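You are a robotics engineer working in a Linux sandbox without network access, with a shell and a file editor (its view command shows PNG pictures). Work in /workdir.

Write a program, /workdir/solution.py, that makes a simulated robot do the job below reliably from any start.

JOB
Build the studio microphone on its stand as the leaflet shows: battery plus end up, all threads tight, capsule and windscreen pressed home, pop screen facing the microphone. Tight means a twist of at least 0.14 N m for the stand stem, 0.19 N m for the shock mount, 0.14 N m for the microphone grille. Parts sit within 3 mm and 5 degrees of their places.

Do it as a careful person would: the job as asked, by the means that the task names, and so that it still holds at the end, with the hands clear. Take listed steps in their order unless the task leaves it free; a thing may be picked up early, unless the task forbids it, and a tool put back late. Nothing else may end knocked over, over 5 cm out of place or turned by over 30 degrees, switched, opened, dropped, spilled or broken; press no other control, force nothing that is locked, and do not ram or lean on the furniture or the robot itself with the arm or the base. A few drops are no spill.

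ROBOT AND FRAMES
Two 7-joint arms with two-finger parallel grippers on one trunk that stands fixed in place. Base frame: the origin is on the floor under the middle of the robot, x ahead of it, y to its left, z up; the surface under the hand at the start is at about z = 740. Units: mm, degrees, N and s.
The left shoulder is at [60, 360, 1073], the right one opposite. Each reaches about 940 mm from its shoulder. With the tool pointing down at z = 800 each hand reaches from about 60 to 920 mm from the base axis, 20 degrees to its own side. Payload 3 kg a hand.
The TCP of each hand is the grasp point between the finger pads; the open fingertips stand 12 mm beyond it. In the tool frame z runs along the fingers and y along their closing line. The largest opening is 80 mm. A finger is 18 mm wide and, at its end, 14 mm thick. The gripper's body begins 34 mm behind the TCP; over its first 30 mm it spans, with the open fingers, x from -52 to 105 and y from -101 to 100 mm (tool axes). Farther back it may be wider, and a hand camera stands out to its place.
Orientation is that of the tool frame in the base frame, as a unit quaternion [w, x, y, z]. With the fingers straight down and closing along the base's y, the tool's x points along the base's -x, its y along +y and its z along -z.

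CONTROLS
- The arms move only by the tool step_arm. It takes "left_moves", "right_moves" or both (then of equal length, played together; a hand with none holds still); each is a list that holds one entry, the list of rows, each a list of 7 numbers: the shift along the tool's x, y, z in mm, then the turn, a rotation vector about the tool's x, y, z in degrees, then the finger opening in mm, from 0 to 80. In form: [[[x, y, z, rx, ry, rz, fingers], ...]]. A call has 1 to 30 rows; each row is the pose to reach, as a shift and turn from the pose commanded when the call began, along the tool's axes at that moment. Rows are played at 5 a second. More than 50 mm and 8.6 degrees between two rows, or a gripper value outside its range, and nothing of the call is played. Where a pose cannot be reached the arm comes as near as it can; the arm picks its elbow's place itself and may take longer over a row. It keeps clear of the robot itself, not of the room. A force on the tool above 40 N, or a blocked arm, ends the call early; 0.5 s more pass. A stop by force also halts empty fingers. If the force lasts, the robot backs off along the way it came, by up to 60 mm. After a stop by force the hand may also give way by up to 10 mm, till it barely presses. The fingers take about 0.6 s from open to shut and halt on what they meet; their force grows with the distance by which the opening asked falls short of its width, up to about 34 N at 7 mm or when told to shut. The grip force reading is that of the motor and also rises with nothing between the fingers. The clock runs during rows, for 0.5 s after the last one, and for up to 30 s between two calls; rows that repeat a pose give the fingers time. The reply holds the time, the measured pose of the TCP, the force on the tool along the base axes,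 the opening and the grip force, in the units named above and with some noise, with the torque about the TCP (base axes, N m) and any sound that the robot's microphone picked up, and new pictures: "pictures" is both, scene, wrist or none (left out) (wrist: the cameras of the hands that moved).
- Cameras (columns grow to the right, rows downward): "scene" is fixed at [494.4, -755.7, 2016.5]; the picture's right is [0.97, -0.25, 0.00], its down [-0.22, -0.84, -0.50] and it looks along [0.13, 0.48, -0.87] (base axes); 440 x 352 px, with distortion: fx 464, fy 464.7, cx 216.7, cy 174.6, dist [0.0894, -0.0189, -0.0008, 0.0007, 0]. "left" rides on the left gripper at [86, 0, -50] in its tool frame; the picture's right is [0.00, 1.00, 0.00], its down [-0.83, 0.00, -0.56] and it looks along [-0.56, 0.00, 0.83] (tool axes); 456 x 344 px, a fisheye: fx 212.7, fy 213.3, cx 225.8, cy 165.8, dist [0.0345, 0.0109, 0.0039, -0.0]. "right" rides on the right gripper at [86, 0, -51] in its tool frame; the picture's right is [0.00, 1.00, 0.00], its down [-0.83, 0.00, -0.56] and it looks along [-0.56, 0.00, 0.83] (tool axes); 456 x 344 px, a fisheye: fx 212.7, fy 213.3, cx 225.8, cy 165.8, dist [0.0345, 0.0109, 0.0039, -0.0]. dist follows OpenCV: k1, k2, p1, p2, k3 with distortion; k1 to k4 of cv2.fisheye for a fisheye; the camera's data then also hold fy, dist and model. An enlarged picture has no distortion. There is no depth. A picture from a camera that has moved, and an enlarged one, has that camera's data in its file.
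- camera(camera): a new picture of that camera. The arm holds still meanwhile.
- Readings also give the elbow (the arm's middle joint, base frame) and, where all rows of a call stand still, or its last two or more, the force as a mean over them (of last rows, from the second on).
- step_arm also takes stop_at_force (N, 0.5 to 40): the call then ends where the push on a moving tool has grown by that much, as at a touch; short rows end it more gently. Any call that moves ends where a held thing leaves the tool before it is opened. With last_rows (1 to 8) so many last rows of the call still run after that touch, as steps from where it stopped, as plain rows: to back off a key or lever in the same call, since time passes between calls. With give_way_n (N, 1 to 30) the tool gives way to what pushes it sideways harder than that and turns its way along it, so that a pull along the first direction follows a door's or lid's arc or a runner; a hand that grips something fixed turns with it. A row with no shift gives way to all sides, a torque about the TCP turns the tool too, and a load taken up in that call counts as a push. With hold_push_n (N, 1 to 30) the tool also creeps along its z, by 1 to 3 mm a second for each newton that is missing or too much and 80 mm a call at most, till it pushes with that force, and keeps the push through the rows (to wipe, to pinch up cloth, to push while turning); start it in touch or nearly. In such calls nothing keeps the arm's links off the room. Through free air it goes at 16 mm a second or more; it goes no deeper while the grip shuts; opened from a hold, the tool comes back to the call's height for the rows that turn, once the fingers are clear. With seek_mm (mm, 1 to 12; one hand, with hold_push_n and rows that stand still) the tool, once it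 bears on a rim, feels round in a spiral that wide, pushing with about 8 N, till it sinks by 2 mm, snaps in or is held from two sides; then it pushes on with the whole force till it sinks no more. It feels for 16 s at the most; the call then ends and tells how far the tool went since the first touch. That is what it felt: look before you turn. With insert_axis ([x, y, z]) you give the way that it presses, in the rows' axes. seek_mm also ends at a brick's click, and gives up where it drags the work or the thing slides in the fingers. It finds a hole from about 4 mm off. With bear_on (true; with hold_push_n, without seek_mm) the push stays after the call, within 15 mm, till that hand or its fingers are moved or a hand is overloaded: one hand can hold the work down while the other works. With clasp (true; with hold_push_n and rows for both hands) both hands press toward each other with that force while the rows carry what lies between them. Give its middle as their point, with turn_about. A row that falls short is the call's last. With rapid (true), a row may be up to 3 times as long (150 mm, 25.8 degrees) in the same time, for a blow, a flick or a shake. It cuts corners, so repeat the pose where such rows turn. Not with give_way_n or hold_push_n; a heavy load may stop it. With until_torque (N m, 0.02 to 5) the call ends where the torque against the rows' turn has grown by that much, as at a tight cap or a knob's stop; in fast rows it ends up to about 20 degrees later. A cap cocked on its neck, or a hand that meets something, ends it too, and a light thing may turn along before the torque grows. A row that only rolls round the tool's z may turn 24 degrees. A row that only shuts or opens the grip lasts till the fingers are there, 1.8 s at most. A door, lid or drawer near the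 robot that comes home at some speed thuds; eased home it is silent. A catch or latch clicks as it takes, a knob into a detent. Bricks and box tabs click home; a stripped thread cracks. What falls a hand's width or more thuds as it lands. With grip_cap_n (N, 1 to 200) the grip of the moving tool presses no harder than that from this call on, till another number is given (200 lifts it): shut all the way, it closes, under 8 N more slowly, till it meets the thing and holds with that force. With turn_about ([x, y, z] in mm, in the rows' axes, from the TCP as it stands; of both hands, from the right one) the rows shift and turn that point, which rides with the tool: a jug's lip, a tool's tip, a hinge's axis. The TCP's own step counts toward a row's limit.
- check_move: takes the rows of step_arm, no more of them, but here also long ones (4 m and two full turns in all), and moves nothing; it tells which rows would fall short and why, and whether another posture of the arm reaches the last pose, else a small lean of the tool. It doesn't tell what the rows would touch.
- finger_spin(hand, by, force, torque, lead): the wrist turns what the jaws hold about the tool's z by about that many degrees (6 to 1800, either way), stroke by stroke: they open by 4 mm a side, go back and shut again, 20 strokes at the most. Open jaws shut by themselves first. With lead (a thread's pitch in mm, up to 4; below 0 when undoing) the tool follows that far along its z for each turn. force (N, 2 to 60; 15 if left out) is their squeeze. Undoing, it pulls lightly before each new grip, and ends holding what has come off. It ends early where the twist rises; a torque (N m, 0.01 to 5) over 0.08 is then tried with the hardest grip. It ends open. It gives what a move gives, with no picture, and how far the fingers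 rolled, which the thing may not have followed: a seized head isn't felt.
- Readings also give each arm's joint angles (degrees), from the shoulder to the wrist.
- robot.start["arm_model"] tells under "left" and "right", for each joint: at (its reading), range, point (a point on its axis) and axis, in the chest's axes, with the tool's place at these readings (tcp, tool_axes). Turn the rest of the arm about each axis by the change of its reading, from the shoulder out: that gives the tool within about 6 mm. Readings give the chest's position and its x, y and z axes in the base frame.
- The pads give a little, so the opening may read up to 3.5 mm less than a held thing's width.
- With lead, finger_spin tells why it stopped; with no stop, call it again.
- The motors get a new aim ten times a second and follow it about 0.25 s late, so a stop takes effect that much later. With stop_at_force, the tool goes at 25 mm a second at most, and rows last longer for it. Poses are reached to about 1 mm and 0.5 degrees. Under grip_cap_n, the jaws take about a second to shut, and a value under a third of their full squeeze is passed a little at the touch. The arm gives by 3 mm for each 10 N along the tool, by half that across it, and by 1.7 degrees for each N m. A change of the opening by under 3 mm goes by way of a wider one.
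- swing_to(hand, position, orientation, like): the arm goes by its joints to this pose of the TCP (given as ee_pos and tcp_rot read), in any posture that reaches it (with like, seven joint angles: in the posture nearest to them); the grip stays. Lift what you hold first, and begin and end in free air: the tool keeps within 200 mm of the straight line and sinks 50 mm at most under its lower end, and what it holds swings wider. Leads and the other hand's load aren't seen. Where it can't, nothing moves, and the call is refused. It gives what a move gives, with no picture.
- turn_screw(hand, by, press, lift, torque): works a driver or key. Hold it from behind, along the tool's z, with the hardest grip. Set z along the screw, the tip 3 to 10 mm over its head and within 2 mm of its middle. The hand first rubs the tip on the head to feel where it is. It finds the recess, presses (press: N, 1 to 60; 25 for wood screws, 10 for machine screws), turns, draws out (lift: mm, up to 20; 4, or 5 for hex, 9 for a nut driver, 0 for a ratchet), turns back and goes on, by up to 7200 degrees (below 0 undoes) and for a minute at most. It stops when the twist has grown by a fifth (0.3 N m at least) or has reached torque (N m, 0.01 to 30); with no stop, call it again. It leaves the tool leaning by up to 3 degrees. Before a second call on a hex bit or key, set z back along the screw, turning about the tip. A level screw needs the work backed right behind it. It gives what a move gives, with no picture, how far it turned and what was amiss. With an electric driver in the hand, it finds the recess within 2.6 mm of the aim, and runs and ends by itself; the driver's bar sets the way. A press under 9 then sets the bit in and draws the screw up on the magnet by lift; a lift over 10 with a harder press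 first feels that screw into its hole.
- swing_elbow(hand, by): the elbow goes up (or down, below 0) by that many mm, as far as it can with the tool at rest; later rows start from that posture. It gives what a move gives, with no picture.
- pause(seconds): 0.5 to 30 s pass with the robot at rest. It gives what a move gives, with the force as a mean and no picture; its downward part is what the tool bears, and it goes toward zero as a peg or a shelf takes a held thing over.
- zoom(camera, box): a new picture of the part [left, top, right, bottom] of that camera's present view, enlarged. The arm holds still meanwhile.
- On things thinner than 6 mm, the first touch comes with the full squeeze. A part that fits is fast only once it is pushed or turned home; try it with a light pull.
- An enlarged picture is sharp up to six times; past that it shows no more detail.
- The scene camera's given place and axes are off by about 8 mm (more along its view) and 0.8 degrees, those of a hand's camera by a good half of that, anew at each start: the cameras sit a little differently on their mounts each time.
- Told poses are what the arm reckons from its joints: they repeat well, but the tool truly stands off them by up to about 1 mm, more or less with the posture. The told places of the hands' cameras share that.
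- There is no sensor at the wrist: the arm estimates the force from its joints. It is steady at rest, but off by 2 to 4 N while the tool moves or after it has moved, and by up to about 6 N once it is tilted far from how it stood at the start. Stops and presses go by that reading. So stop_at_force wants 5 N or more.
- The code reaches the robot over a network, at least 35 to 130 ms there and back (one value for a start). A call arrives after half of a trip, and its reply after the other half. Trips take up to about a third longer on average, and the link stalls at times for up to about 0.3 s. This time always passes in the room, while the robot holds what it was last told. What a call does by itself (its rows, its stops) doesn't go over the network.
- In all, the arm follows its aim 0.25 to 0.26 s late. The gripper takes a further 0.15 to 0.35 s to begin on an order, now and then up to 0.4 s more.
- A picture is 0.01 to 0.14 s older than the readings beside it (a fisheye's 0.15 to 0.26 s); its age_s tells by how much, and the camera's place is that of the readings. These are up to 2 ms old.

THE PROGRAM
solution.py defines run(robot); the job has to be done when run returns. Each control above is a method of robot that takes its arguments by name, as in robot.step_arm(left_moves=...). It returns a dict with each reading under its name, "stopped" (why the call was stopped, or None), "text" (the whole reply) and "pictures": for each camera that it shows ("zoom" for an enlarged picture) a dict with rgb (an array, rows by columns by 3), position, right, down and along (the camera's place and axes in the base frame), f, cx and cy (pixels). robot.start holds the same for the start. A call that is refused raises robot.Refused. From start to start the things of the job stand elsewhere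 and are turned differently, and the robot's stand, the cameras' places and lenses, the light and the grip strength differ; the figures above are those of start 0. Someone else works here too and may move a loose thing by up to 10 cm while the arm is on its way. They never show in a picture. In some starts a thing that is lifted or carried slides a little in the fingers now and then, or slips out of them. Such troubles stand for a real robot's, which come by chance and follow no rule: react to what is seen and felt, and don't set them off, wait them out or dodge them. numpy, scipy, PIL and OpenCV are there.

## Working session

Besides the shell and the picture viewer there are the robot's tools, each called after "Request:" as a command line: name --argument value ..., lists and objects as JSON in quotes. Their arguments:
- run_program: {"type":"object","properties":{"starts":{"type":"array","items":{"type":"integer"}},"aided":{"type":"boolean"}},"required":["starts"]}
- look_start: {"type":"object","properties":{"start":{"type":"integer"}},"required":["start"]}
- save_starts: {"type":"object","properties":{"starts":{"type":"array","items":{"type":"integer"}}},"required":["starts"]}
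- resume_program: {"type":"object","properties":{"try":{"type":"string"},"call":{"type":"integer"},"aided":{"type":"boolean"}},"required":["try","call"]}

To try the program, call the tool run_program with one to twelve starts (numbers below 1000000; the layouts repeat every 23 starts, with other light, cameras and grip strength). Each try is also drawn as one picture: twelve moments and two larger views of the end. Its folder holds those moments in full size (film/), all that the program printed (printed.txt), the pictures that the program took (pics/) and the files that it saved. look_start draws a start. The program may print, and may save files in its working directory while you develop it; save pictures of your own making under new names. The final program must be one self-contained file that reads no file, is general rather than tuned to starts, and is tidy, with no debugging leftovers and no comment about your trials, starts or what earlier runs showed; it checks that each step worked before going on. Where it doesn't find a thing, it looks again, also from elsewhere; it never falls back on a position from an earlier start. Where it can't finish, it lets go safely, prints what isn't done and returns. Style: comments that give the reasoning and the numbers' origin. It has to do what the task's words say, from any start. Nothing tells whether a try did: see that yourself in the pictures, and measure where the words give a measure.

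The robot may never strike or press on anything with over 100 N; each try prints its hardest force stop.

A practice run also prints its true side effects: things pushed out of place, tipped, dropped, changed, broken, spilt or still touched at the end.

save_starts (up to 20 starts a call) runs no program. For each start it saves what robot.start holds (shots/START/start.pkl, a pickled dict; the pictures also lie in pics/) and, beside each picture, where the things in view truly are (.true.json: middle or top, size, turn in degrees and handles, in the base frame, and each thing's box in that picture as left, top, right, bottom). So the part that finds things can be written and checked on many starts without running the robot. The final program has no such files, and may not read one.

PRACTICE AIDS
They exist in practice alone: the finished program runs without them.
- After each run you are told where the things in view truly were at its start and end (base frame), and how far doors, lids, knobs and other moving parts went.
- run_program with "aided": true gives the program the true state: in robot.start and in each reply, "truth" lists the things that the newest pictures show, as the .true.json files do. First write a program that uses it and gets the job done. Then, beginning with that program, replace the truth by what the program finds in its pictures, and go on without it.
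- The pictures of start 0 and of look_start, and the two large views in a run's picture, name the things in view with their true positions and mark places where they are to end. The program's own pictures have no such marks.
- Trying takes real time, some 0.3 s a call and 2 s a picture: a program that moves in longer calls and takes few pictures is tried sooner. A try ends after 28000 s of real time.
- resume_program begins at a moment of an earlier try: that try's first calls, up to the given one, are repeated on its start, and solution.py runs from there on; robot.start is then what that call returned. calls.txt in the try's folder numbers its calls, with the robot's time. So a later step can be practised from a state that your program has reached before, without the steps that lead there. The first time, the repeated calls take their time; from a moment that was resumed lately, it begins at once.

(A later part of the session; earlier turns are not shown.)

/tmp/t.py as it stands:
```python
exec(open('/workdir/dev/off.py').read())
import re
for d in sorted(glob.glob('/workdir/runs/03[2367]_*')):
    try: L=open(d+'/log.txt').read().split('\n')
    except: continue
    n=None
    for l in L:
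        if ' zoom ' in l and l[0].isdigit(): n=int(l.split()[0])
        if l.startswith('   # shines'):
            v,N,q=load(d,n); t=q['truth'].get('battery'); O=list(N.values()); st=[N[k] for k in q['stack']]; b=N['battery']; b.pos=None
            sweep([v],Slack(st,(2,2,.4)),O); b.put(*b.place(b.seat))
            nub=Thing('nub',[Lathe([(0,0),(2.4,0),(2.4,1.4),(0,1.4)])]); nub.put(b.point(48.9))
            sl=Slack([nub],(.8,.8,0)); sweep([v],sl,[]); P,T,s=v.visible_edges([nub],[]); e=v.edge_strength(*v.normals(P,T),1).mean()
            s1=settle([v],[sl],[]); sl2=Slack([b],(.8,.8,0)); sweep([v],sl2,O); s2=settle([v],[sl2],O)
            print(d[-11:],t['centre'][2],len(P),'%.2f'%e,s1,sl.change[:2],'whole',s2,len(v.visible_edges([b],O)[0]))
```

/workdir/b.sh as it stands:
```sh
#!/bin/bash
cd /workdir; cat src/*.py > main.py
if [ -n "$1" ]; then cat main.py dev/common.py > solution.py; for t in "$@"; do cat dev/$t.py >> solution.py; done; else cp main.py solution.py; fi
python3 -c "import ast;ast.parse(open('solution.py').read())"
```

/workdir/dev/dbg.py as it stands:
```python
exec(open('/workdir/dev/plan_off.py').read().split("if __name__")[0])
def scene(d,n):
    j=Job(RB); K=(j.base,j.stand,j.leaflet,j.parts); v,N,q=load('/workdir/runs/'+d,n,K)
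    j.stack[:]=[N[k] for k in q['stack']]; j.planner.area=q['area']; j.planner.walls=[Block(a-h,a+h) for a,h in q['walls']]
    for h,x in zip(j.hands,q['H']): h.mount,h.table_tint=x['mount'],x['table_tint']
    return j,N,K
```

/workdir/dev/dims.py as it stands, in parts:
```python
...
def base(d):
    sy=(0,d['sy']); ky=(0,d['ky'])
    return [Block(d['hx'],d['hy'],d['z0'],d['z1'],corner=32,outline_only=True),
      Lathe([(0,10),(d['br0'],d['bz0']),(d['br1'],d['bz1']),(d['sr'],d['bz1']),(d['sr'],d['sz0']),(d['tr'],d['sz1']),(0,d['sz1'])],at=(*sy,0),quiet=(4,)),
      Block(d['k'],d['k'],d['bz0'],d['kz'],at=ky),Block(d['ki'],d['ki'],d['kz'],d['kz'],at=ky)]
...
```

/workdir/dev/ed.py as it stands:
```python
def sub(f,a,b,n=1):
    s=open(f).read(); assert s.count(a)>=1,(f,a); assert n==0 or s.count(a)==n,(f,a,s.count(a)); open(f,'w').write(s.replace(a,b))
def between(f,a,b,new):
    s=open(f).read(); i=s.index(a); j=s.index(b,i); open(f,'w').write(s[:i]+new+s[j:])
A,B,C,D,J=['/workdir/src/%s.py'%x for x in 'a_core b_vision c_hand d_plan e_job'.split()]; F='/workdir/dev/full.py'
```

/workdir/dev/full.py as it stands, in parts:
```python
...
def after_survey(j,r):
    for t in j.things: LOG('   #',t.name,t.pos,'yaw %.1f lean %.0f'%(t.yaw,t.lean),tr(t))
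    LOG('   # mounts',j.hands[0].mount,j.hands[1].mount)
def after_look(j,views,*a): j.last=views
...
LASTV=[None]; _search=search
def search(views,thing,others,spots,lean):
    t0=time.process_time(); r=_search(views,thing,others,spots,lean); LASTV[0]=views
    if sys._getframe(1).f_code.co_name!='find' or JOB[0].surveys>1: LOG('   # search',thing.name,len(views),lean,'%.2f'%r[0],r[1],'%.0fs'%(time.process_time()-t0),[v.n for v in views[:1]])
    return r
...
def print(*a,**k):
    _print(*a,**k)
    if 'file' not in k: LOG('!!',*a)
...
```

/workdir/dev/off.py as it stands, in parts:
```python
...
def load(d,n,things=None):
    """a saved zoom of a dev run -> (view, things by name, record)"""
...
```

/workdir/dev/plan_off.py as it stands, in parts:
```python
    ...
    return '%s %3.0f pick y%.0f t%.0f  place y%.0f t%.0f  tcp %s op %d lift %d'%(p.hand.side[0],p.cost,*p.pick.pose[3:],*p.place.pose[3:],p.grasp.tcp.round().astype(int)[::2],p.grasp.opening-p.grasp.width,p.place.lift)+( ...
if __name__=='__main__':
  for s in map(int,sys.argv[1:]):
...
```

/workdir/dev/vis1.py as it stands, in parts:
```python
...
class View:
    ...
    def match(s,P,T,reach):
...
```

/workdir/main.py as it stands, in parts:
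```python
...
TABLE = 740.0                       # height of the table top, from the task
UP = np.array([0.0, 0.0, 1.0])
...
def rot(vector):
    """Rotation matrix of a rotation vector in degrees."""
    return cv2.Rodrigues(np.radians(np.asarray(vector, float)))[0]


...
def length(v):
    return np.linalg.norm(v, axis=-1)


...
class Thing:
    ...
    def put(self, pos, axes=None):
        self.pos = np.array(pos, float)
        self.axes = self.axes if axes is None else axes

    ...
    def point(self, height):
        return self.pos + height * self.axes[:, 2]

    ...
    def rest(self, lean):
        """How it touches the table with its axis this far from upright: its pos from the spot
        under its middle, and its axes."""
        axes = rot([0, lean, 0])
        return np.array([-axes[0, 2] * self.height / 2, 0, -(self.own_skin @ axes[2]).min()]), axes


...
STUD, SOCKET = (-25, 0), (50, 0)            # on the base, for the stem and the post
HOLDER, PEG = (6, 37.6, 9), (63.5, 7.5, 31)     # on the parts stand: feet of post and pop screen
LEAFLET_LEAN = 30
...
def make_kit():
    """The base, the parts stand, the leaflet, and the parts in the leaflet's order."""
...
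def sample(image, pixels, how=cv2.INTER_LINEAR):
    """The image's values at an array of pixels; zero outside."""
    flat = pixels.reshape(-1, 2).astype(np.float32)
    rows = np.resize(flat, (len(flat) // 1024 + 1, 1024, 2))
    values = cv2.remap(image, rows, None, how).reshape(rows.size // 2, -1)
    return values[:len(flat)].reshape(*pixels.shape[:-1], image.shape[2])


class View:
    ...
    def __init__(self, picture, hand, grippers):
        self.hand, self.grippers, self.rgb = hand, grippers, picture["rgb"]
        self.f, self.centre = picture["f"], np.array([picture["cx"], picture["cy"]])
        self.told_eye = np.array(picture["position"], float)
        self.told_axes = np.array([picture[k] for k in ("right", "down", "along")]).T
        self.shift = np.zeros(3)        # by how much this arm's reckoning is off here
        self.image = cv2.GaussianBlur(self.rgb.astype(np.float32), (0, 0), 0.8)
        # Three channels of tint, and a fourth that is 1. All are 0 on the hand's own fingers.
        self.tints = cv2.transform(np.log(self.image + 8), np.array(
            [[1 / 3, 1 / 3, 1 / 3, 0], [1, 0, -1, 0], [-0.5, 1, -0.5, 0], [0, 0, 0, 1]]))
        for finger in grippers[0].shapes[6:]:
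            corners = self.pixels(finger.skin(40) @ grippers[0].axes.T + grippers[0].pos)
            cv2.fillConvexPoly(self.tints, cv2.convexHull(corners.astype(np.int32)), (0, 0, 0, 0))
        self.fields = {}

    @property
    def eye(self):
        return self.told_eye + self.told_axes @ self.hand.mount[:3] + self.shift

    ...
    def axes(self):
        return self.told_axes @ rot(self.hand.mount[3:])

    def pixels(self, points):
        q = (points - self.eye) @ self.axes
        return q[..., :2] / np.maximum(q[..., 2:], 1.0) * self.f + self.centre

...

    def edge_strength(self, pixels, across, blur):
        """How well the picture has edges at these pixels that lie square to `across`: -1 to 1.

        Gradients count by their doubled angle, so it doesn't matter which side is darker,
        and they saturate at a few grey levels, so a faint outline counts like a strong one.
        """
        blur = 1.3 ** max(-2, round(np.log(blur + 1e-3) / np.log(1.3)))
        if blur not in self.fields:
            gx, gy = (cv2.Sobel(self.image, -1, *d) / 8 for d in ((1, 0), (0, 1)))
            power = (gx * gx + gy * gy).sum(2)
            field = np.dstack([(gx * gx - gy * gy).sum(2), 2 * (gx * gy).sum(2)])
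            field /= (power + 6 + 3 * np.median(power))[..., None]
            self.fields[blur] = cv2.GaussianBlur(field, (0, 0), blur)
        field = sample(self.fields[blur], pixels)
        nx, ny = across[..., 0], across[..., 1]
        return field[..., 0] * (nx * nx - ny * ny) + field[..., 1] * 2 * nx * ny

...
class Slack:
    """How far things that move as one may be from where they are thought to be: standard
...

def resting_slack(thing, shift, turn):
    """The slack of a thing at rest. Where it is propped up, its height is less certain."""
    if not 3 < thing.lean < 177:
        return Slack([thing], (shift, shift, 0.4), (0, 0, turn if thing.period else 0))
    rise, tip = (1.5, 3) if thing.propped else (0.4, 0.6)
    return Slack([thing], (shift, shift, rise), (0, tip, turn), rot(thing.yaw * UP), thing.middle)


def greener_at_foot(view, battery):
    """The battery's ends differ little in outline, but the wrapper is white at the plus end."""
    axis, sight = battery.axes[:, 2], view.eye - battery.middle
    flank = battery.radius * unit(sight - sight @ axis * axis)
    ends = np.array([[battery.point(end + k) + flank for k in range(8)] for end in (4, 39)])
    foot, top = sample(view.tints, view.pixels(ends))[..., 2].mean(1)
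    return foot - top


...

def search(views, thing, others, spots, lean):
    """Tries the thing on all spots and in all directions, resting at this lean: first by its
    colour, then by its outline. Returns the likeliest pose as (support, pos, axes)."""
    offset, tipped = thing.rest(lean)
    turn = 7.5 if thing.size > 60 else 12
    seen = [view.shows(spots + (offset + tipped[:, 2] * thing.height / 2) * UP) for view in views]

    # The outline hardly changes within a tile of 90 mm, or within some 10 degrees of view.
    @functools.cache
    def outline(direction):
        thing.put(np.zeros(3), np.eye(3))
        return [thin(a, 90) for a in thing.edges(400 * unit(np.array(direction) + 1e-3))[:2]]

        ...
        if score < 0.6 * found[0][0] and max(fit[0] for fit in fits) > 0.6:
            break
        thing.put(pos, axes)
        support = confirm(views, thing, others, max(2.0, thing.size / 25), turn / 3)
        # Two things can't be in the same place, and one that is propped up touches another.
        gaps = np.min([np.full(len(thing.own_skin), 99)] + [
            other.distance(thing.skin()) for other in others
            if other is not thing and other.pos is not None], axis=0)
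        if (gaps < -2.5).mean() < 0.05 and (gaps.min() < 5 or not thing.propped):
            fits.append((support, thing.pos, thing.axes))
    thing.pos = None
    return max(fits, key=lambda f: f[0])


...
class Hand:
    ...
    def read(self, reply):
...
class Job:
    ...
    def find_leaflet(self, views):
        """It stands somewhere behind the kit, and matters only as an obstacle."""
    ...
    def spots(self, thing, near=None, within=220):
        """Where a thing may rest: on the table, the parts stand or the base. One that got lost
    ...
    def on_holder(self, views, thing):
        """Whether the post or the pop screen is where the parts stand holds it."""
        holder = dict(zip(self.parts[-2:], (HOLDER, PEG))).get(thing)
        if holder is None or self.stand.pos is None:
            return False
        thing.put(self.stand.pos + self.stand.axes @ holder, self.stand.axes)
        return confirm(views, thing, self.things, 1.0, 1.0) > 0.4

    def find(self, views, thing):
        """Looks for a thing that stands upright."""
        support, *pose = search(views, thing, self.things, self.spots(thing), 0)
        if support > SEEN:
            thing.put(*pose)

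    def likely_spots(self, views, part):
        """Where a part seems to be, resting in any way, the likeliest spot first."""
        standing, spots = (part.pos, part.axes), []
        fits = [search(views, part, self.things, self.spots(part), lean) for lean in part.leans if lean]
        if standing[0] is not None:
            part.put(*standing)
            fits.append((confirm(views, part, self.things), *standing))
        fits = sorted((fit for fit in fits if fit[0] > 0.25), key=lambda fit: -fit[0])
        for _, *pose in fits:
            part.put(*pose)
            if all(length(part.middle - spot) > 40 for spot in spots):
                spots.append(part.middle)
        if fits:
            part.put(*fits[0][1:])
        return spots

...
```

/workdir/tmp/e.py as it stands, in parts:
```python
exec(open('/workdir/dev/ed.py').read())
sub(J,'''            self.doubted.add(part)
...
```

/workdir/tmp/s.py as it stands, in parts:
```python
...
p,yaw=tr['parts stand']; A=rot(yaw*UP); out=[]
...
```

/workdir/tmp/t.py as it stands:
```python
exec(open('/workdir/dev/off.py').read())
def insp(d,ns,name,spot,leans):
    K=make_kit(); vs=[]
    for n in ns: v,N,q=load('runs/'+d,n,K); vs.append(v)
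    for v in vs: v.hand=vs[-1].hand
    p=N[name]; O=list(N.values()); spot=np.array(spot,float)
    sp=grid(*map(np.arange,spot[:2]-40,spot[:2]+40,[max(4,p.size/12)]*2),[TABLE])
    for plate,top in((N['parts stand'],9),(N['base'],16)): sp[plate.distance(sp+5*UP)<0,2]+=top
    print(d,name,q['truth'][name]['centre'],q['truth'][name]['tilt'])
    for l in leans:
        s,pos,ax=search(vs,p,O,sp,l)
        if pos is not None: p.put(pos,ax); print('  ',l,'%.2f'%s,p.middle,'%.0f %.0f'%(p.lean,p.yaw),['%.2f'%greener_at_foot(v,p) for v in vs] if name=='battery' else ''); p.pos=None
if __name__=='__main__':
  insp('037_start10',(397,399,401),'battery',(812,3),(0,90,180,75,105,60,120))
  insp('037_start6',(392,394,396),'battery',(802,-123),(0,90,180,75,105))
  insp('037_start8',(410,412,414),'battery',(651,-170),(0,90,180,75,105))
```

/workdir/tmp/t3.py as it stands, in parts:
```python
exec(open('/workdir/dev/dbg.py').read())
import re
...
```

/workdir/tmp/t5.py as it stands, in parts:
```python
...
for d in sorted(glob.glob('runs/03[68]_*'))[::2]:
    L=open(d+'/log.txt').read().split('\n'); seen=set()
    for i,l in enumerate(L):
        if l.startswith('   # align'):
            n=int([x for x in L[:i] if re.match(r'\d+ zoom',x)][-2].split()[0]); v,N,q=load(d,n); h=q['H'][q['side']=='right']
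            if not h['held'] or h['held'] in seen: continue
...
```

```bash
cd /workdir && cat > dev/surv.py <<'E'
"""surv.py dir [k]: replays the k-th survey's searches offline"""
exec(open('/workdir/dev/dbg.py').read())
import re,resource
def rss(): return resource.getrusage(resource.RUSAGE_SELF).ru_maxrss//1024
def survey_views(d,k=0):
    L=open('/workdir/runs/'+d+'/log.txt').read().split('\n'); i=[i for i,l in enumerate(L) if l.startswith('>> survey')][k]
    ns=[int(l.split()[0]) for l in L[i:] if re.match(r'\d+ zoom',l)]
    e=[n for n,l in enumerate(L) if n>i and l.startswith('   # mounts')][0]
    after=[int(l.split()[0]) for l in L[e:] if re.match(r'\d+ zoom',l)]
    j,N,K=scene(d,after[0] if k==0 else ns[0]); K2=make_kit(); near,far=[],[]
    for n in ns[:8 if k else 14]:
        v,_,q=load('/workdir/runs/'+d,n,K2); v.hand=j.hands[q['side']=='right']
        (near if length(v.pixels(np.array([v.eye[0]+226,v.eye[1],740]))-np.array(v.rgb.shape[1::-1])/2)<70 else far).append(v)
    truth=pickle.load(open('/workdir/runs/%s/v/%04d.pkl'%(d,ns[7 if k else 13]),'rb'))['truth']
    return j,N,near,far,truth
if __name__=='__main__':
  for d in sys.argv[1:]:
    j,N,near,far,truth=survey_views(d); print(d,len(near),len(far),rss()); t0=time.time(); was={t:t.pos for t in j.things}
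    for t in j.things: t.pos=None
    j.find(near,j.base); j.base.pos[2]=TABLE; j.find_leaflet(far); out=['leaf %.0f'%length(j.leaflet.pos-was[j.leaflet]),rss()]
    for t in [j.stand,*j.parts[-2:],*j.parts[:-2]]:
        if not j.on_holder(near,t): j.find(near,t)
        out.append('%s %s'%(t.name[-4:],'NONE' if t.pos is None else '%.1f'%length(t.pos-was[t]) if was[t] is not None else 'new'))
    print('  ',*out,rss(),'%.0fs'%(time.time()-t0),flush=True)
E
python3 -c "
import resource,numpy,cv2,scipy.spatial
print(resource.getrusage(resource.RUSAGE_SELF).ru_maxrss//1024)"; (python3 dev/surv.py 038_start5 038_start13 038_start15 038_start16 038_start20 038_start22 038_start10 > tmp/l1.txt 2>&1 &) ; python3 dev/surv.py 036_start3 036_start4 036_start9 036_start11 036_start14 036_start17 037_start6 037_start8 037_start12; cat tmp/l1.txt
```

```text
76
036_start3 8 6 185
   leaf 0 412 tand 0.0 post 0.1 reen 0.0 stem 0.0 ount 0.0 body 0.0 cube 0.0 tery 0.0 ring 0.0 sule 0.0 ille 0.0 reen 0.0 424 58s
036_start4 8 6 427
   leaf 0 427 tand 0.0 post 0.0 reen 0.0 stem 0.0 ount 0.0 body 0.1 cube 0.0 tery 0.2 ring 0.0 sule 0.0 ille 0.0 reen 0.0 427 48s
036_start9 8 6 433
   leaf 0 443 tand 0.0 post 0.0 reen 0.0 stem 0.0 ount 0.0 body 0.0 cube 0.0 tery 0.2 ring 0.1 sule 0.0 ille 0.0 reen 0.0 445 52s
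036_start11 8 6 458
   leaf 0 471 tand 0.0 post 0.2 reen 0.0 stem 0.0 ount 0.0 body 0.0 cube 0.0 tery 0.1 ring 0.0 sule 32.1 ille 0.2 reen 0.0 471 55s
036_start14 8 6 471
   leaf 0 471 tand 0.0 post 0.0 reen 0.0 stem 0.1 ount 0.2 body 0.0 cube 0.2 tery 0.1 ring 0.0 sule 0.0 ille 0.1 reen 0.0 471 61s
036_start17 8 6 471
   leaf 0 471 tand 0.1 post 0.1 reen 0.1 stem 0.0 ount 0.0 body 0.0 cube 0.0 tery 0.0 ring 0.0 sule 0.0 ille 0.1 reen 0.0 471 55s
037_start6 8 6 471
   leaf 0 471 tand 0.2 post 0.2 reen 0.2 stem 0.0 ount 0.0 body 0.0 cube 0.0 tery 0.0 ring 0.0 sule 0.0 ille 0.0 reen 0.0 471 50s
037_start8 8 6 471
   leaf 0 476 tand 0.0 post 0.1 reen 0.0 stem 0.3 ount 0.0 body 0.0 cube 0.0 tery 0.0 ring 0.0 sule 0.1 ille 0.5 reen 0.0 476 50s
037_start12 8 6 476
   leaf 0 476 tand 0.0 post 0.0 reen 0.0 stem 0.0 ount 0.0 body 0.0 cube 0.0 tery 0.0 ring 0.0 sule 0.0 ille 0.0 reen 0.0 476 46s
038_start5 8 6 186
   leaf 0 387 tand 0.1 post 0.1 reen 0.1 stem 0.1 ount 0.0 body 0.1 cube 0.0 tery 0.0 ring 0.0 sule 0.0 ille 0.1 reen 0.0 419 55s
038_start13 8 6 419
   leaf 0 419 tand 0.1 post 0.0 reen 0.0 stem 0.0 ount 0.1 body 0.0 cube 0.1 tery 0.0 ring 0.2 sule 0.0 ille 0.0 reen 0.0 429 53s
038_start15 8 6 438
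   leaf 90 438 tand 0.0 post 0.0 reen 0.0 stem 0.0 ount 0.0 body 0.0 cube 0.0 tery 0.1 ring 0.0 sule 0.0 ille 0.0 reen 0.0 449 54s
038_start16 8 6 455
   leaf 0 468 tand 0.2 post 0.2 reen 0.2 stem 0.0 ount 0.0 body 0.1 cube 0.0 tery 0.0 ring 0.0 sule 0.0 ille 0.0 reen 0.0 468 59s
038_start20 8 6 468
   leaf 0 468 tand 0.0 post 0.0 reen 0.0 stem 0.0 ount 0.2 body 0.0 cube 0.0 tery 0.0 ring 0.0 sule 0.0 ille 0.0 reen 0.0 468 57s
038_start22 8 6 468
   leaf 0 468 tand 0.0 post 0.0 reen 0.1 stem 0.0 ount 0.0 body 0.6 cube 0.0 tery 0.1 ring 0.0 sule 0.8 ille 0.2 reen 0.0 468 50s
038_start10 8 6 468
   leaf 0 468 tand 0.0 post 0.0 reen 0.0 stem 0.0 ount 0.0 body 0.0 cube 0.0 tery 0.2 ring 0.0 sule 0.1 ille 0.0 reen 0.0 468 52s
```

```bash
cd /workdir && python3 - <<'E'
exec(open('/workdir/dev/ed.py').read())
between(B,'''        blur = 1.3 ** max(-2''','''        nx, ny = across''','''        field = sample(self.field(1.3 ** max(-2, round(np.log(blur + 1e-3) / np.log(1.3)))), pixels)
''')
sub(B,'''    def edge_strength(self, pixels, across, blur):
        """How well the picture has edges at these pixels that lie square to `across`: -1 to 1.

        Gradients count by their doubled angle, so it doesn't matter which side is darker,
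        and they saturate at a few grey levels, so a faint outline counts like a strong one.
        """
''','''    @functools.lru_cache(24)
    def field(self, blur):
        """The picture's gradients by their doubled angle, so that it doesn't matter which side is
        darker. They saturate at a few grey levels: a faint outline counts like a strong one."""
        gx, gy = (cv2.Sobel(self.image, -1, *d) / 8 for d in ((1, 0), (0, 1)))
        power = (gx * gx + gy * gy).sum(2)
        field = np.dstack([(gx * gx - gy * gy).sum(2), 2 * (gx * gy).sum(2)])
        return cv2.GaussianBlur(field / (power + 6 + 3 * np.median(power))[..., None], (0, 0), blur)

    def edge_strength(self, pixels, across, blur):
        """How well the picture has edges at these pixels that lie square to `across`: -1 to 1."""
''')
sub(B,'''        self.fields = {}
''','')
E
./b.sh full; python3 dev/surv.py 038_start5 038_start13
```

```text
038_start5 8 6 185
   leaf 0 330 tand 0.1 post 0.1 reen 0.1 stem 0.1 ount 0.0 body 0.1 cube 0.0 tery 0.0 ring 0.0 sule 0.0 ille 0.1 reen 0.0 330 78s
038_start13 8 6 330
   leaf 0 349 tand 0.1 post 0.0 reen 0.0 stem 0.0 ount 0.1 body 0.0 cube 0.1 tery 0.0 ring 0.2 sule 0.0 ille 0.0 reen 0.0 354 71s
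```

```bash
cd /workdir && python3 - <<'E'
exec(open('/workdir/dev/ed.py').read())
between(B,'''    @functools.lru_cache(24)''','''    def edge_strength''','''    @functools.cached_property
    def gradients(self):
        """The picture's gradients by their doubled angle, so that it doesn't matter which side is
        darker. They saturate at a few grey levels: a faint outline counts like a strong one."""
        gx, gy = (cv2.Sobel(self.image, -1, *d) / 8 for d in ((1, 0), (0, 1)))
        power = (gx * gx + gy * gy).sum(2)
        field = np.dstack([(gx * gx - gy * gy).sum(2), 2 * (gx * gy).sum(2)])
        return field / (power + 6 + 3 * np.median(power))[..., None]

    @functools.lru_cache(32)
    def field(self, blur):
        return cv2.GaussianBlur(self.gradients, (0, 0), blur)

''')
E
./b.sh full; python3 dev/surv.py 038_start5 038_start13; cat > tmp/t7.py <<'E'
exec(open('/workdir/dev/surv.py').read().split("if __name__")[0])
for k in (1,2,3,4):
    j,N,near,far,truth=survey_views('038_start10',k); p=N['post']; j.stand.put([719.66,-100.5,740],rot(-25.5*UP)); N['pop screen'].put(j.stand.pos+j.stand.axes@PEG,j.stand.axes)
    for last in (np.array([576,10,810.]),None):
        p.pos=None; p.last_seen=last; t0=time.time(); j.find(near,p); print(k,len(near),'find',p.pos,end=' '); print(j.likely_spots(near,p),'%.0fs'%(time.time()-t0))
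E
python3 tmp/t7.py
```

```text
038_start5 8 6 186
   leaf 0 351 tand 0.1 post 0.1 reen 0.1 stem 0.1 ount 0.0 body 0.1 cube 0.0 tery 0.0 ring 0.0 sule 0.0 ille 0.1 reen 0.0 357 53s
038_start13 8 6 363
   leaf 0 394 tand 0.1 post 0.0 reen 0.0 stem 0.0 ount 0.1 body 0.0 cube 0.1 tery 0.0 ring 0.2 sule 0.0 ille 0.0 reen 0.0 394 51s
1 8 find None [] 8s
1 8 find None [] 17s
2 8 find None [] 9s
2 8 find [919.49 382.68 739.95] [array([919.49, 382.68, 809.7 ])] 19s
3 8 find None [] 9s
3 8 find [993.79  90.51 740.  ] [array([993.79,  90.51, 809.75])] 19s
4 8 find None [] 8s
4 8 find None [] 16s
```

```bash
cd /workdir && python3 - <<'E'
exec(open('/workdir/dev/ed.py').read())
between(B,'def resting_slack','def greener_at_foot','''def resting_slack(thing, shift, turn):
    """The slack of a thing at rest. One that is propped up may tip about its lowest point."""
    if not 3 < thing.lean < 177:
        return Slack([thing], (shift, shift, 0.4), (0, 0, turn if thing.period else 0))
    frame, skin, pivot = rot(thing.yaw * UP), thing.skin(), thing.middle
    if not thing.propped:
        return Slack([thing], (shift, shift, 0.4), (0, 0.6, turn), frame, pivot)
    lowest = skin[skin[:, 2] < skin[:, 2].min() + 1].mean(0)
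    return Slack([thing], (shift, shift, 1), (0, 3.5, turn), frame, lowest)


''')
sub(B,'''def search(views, thing, others, spots, lean):
    """Tries the thing on all spots and in all directions, resting at this lean: first by its
    colour, then by its outline. Returns the likeliest pose as (support, pos, axes)."""''','''def search(views, thing, others, spots, lean, overlap=0.05):
    """Tries the thing on all spots and in all directions, resting at this lean: first by its
    colour, then by its outline. A share `overlap` of it may be inside other things.
    Returns the likeliest pose as (support, pos, axes)."""''')
sub(B,"(gaps < -2.5).mean() < 0.05 and","(gaps < -2.5).mean() < overlap and")
sub(J,'''        fits = [search(views, part, self.things, self.spots(part), lean) for lean in part.leans if lean]
''','''        # One that lies with an end on something seems to reach into it.
        fits = [search(views, part, self.things, self.spots(part), lean, 0.4)
                for lean in part.leans if lean]
''')
sub(F,"def search(views,thing,others,spots,lean):\n    t0=time.process_time(); r=_search(views,thing,others,spots,lean)","def search(views,thing,others,spots,lean,*a):\n    t0=time.process_time(); r=_search(views,thing,others,spots,lean,*a)")
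E
./b.sh full;  cat > tmp/t7.py <<'E'
exec(open('/workdir/dev/surv.py').read().split("if __name__")[0])
for k in (1,2,3,4):
    j,N,near,far,truth=survey_views('038_start10',k); p=N['post']; j.stand.put([719.66,-100.5,740],rot(-25.5*UP)); N['pop screen'].put(j.stand.pos+j.stand.axes@PEG,j.stand.axes)
    p.pos=None; p.last_seen=np.array([576,10,810.]); t0=time.time()
    for lean,ov in ((90,.4),(75,.05),(105,.05)):
        s,pos,ax=search(near,p,j.things,j.spots(p),lean,ov)
        if pos is not None: p.put(pos,ax); print(k,lean,'%.2f'%s,p.middle,'%.0f %.0f'%(p.lean,p.yaw),'%.0fs'%(time.time()-t0)); p.pos=None
        else: print(k,lean,None)
E
python3 tmp/t7.py; python3 tmp/t.py
```

```text
1 90 0.42 [682.96  81.27 744.95] 90 86 4s
1 75 0.68 [633.27  10.13 755.41] 81 1 10s
1 105 0.68 [633.27  10.13 755.41] 99 -179 15s
2 90 0.61 [685.13  86.04 745.04] 90 -270 5s
2 75 0.41 [677.92  86.78 762.72] 76 -99 11s
2 105 0.41 [677.88  86.92 762.78] 105 81 16s
3 90 0.61 [683.86  86.2  744.98] 90 -90 6s
3 75 0.43 [673.41  85.38 755.85] 81 -266 12s
3 105 0.42 [673.4   85.33 755.9 ] 99 -86 18s
4 90 0.50 [683.04  83.5  744.96] 90 -270 5s
4 75 0.71 [634.8   10.55 755.38] 81 1 11s
4 105 0.71 [634.8   10.55 755.38] 99 -179 18s
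037_start10 battery [822.0, 14.0, 755.0] 111
   0 0.18 [807.48  -5.49 765.05] 0 -0 ['-0.01', '-0.00', '0.60']
   90 0.48 [821.38  11.92 747.05] 90 13 ['-0.07', '-0.16', '0.45']
   180 0.24 [811.28   7.86 765.08] 180 -0 ['0.74', '0.03', '-0.25']
   75 0.33 [818.85  24.54 753.21] 74 -192 ['0.32', '-0.01', '-0.01']
   105 0.66 [821.79  14.49 753.9 ] 111 6 ['0.76', '0.71', '0.63']
   60 0.53 [809.51  12.14 757.6 ] 67 -175 ['0.76', '0.70', '0.63']
   120 0.61 [820.98  15.85 756.37] 113 5 ['0.71', '0.72', '0.63']
037_start6 battery [805.0, -124.0, 747.0] 90
   0 0.15 [ 788.84 -130.45  765.11] 0 0 ['-0.00', '-0.57', '-0.04']
   90 0.73 [ 805.08 -125.47  747.11] 90 -154 ['0.44', '0.59', '0.55']
   180 0.32 [ 788.47 -129.26  765.12] 180 0 ['-0.00', '0.55', '0.04']
037_start8 battery [654.0, -171.0, 747.0] 90
   0 0.26 [ 650.94 -193.18  765.13] 0 -0 ['0.71', '0.19', '-0.18']
   90 0.77 [ 652.65 -170.08  747.12] 90 87 ['0.80', '0.61', '0.53']
   180 0.15 [ 608.65 -194.67  765.07] 180 0 ['0.01', '0.00', '0.00']
   105 0.69 [ 652.02 -169.92  748.68] 93 86 ['0.79', '0.56', '0.50']
```

```bash
cd /workdir; cat b.sh; wc -l src/*.py dev/*.py; ls runs | tail -20
```

```text
#!/bin/bash
cd /workdir; cat src/*.py > main.py
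if [ -n "$1" ]; then cat main.py dev/common.py > solution.py; for t in "$@"; do cat dev/$t.py >> solution.py; done; else cp main.py solution.py; fi
python3 -c "import ast;ast.parse(open('solution.py').read())"
   405 src/a_core.py
   329 src/b_vision.py
   205 src/c_hand.py
   354 src/d_plan.py
   567 src/e_job.py
    23 dev/common.py
     6 dev/dbg.py
    71 dev/dims.py
    20 dev/dims2.py
    29 dev/dims3.py
    10 dev/dims4.py
    10 dev/drop.py
    27 dev/drops.py
    17 dev/e1.py
     6 dev/e10.py
    28 dev/e11.py
    12 dev/e12.py
    21 dev/e13.py
    25 dev/e14.py
    23 dev/e15.py
    19 dev/e16.py
    22 dev/e17.py
    16 dev/e2.py
    13 dev/e3.py
    15 dev/e4.py
     8 dev/e5.py
    12 dev/e6.py
    14 dev/e7.py
    13 dev/e8.py
    20 dev/e9.py
     5 dev/ed.py
    54 dev/exp.py
   103 dev/full.py
    13 dev/leafshots.py
    41 dev/lib0.py
    44 dev/lib1.py
    27 dev/lie_off.py
     8 dev/m.py
    16 dev/mont.py
    31 dev/off.py
    27 dev/onmate.py
    38 dev/plan_off.py
     2 dev/pre1.py
    12 dev/r.py
    19 dev/s.py
    24 dev/surv.py
    15 dev/t1.py
    80 dev/vis1.py
     7 dev/vv.py
  2906 total
036_start3
036_start4
036_start5
036_start9
037_start10
037_start12
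037_start6
037_start8
038_start10
038_start11
038_start13
038_start14
038_start15
038_start16
038_start18
038_start19
038_start20
038_start21
038_start22
038_start5
```

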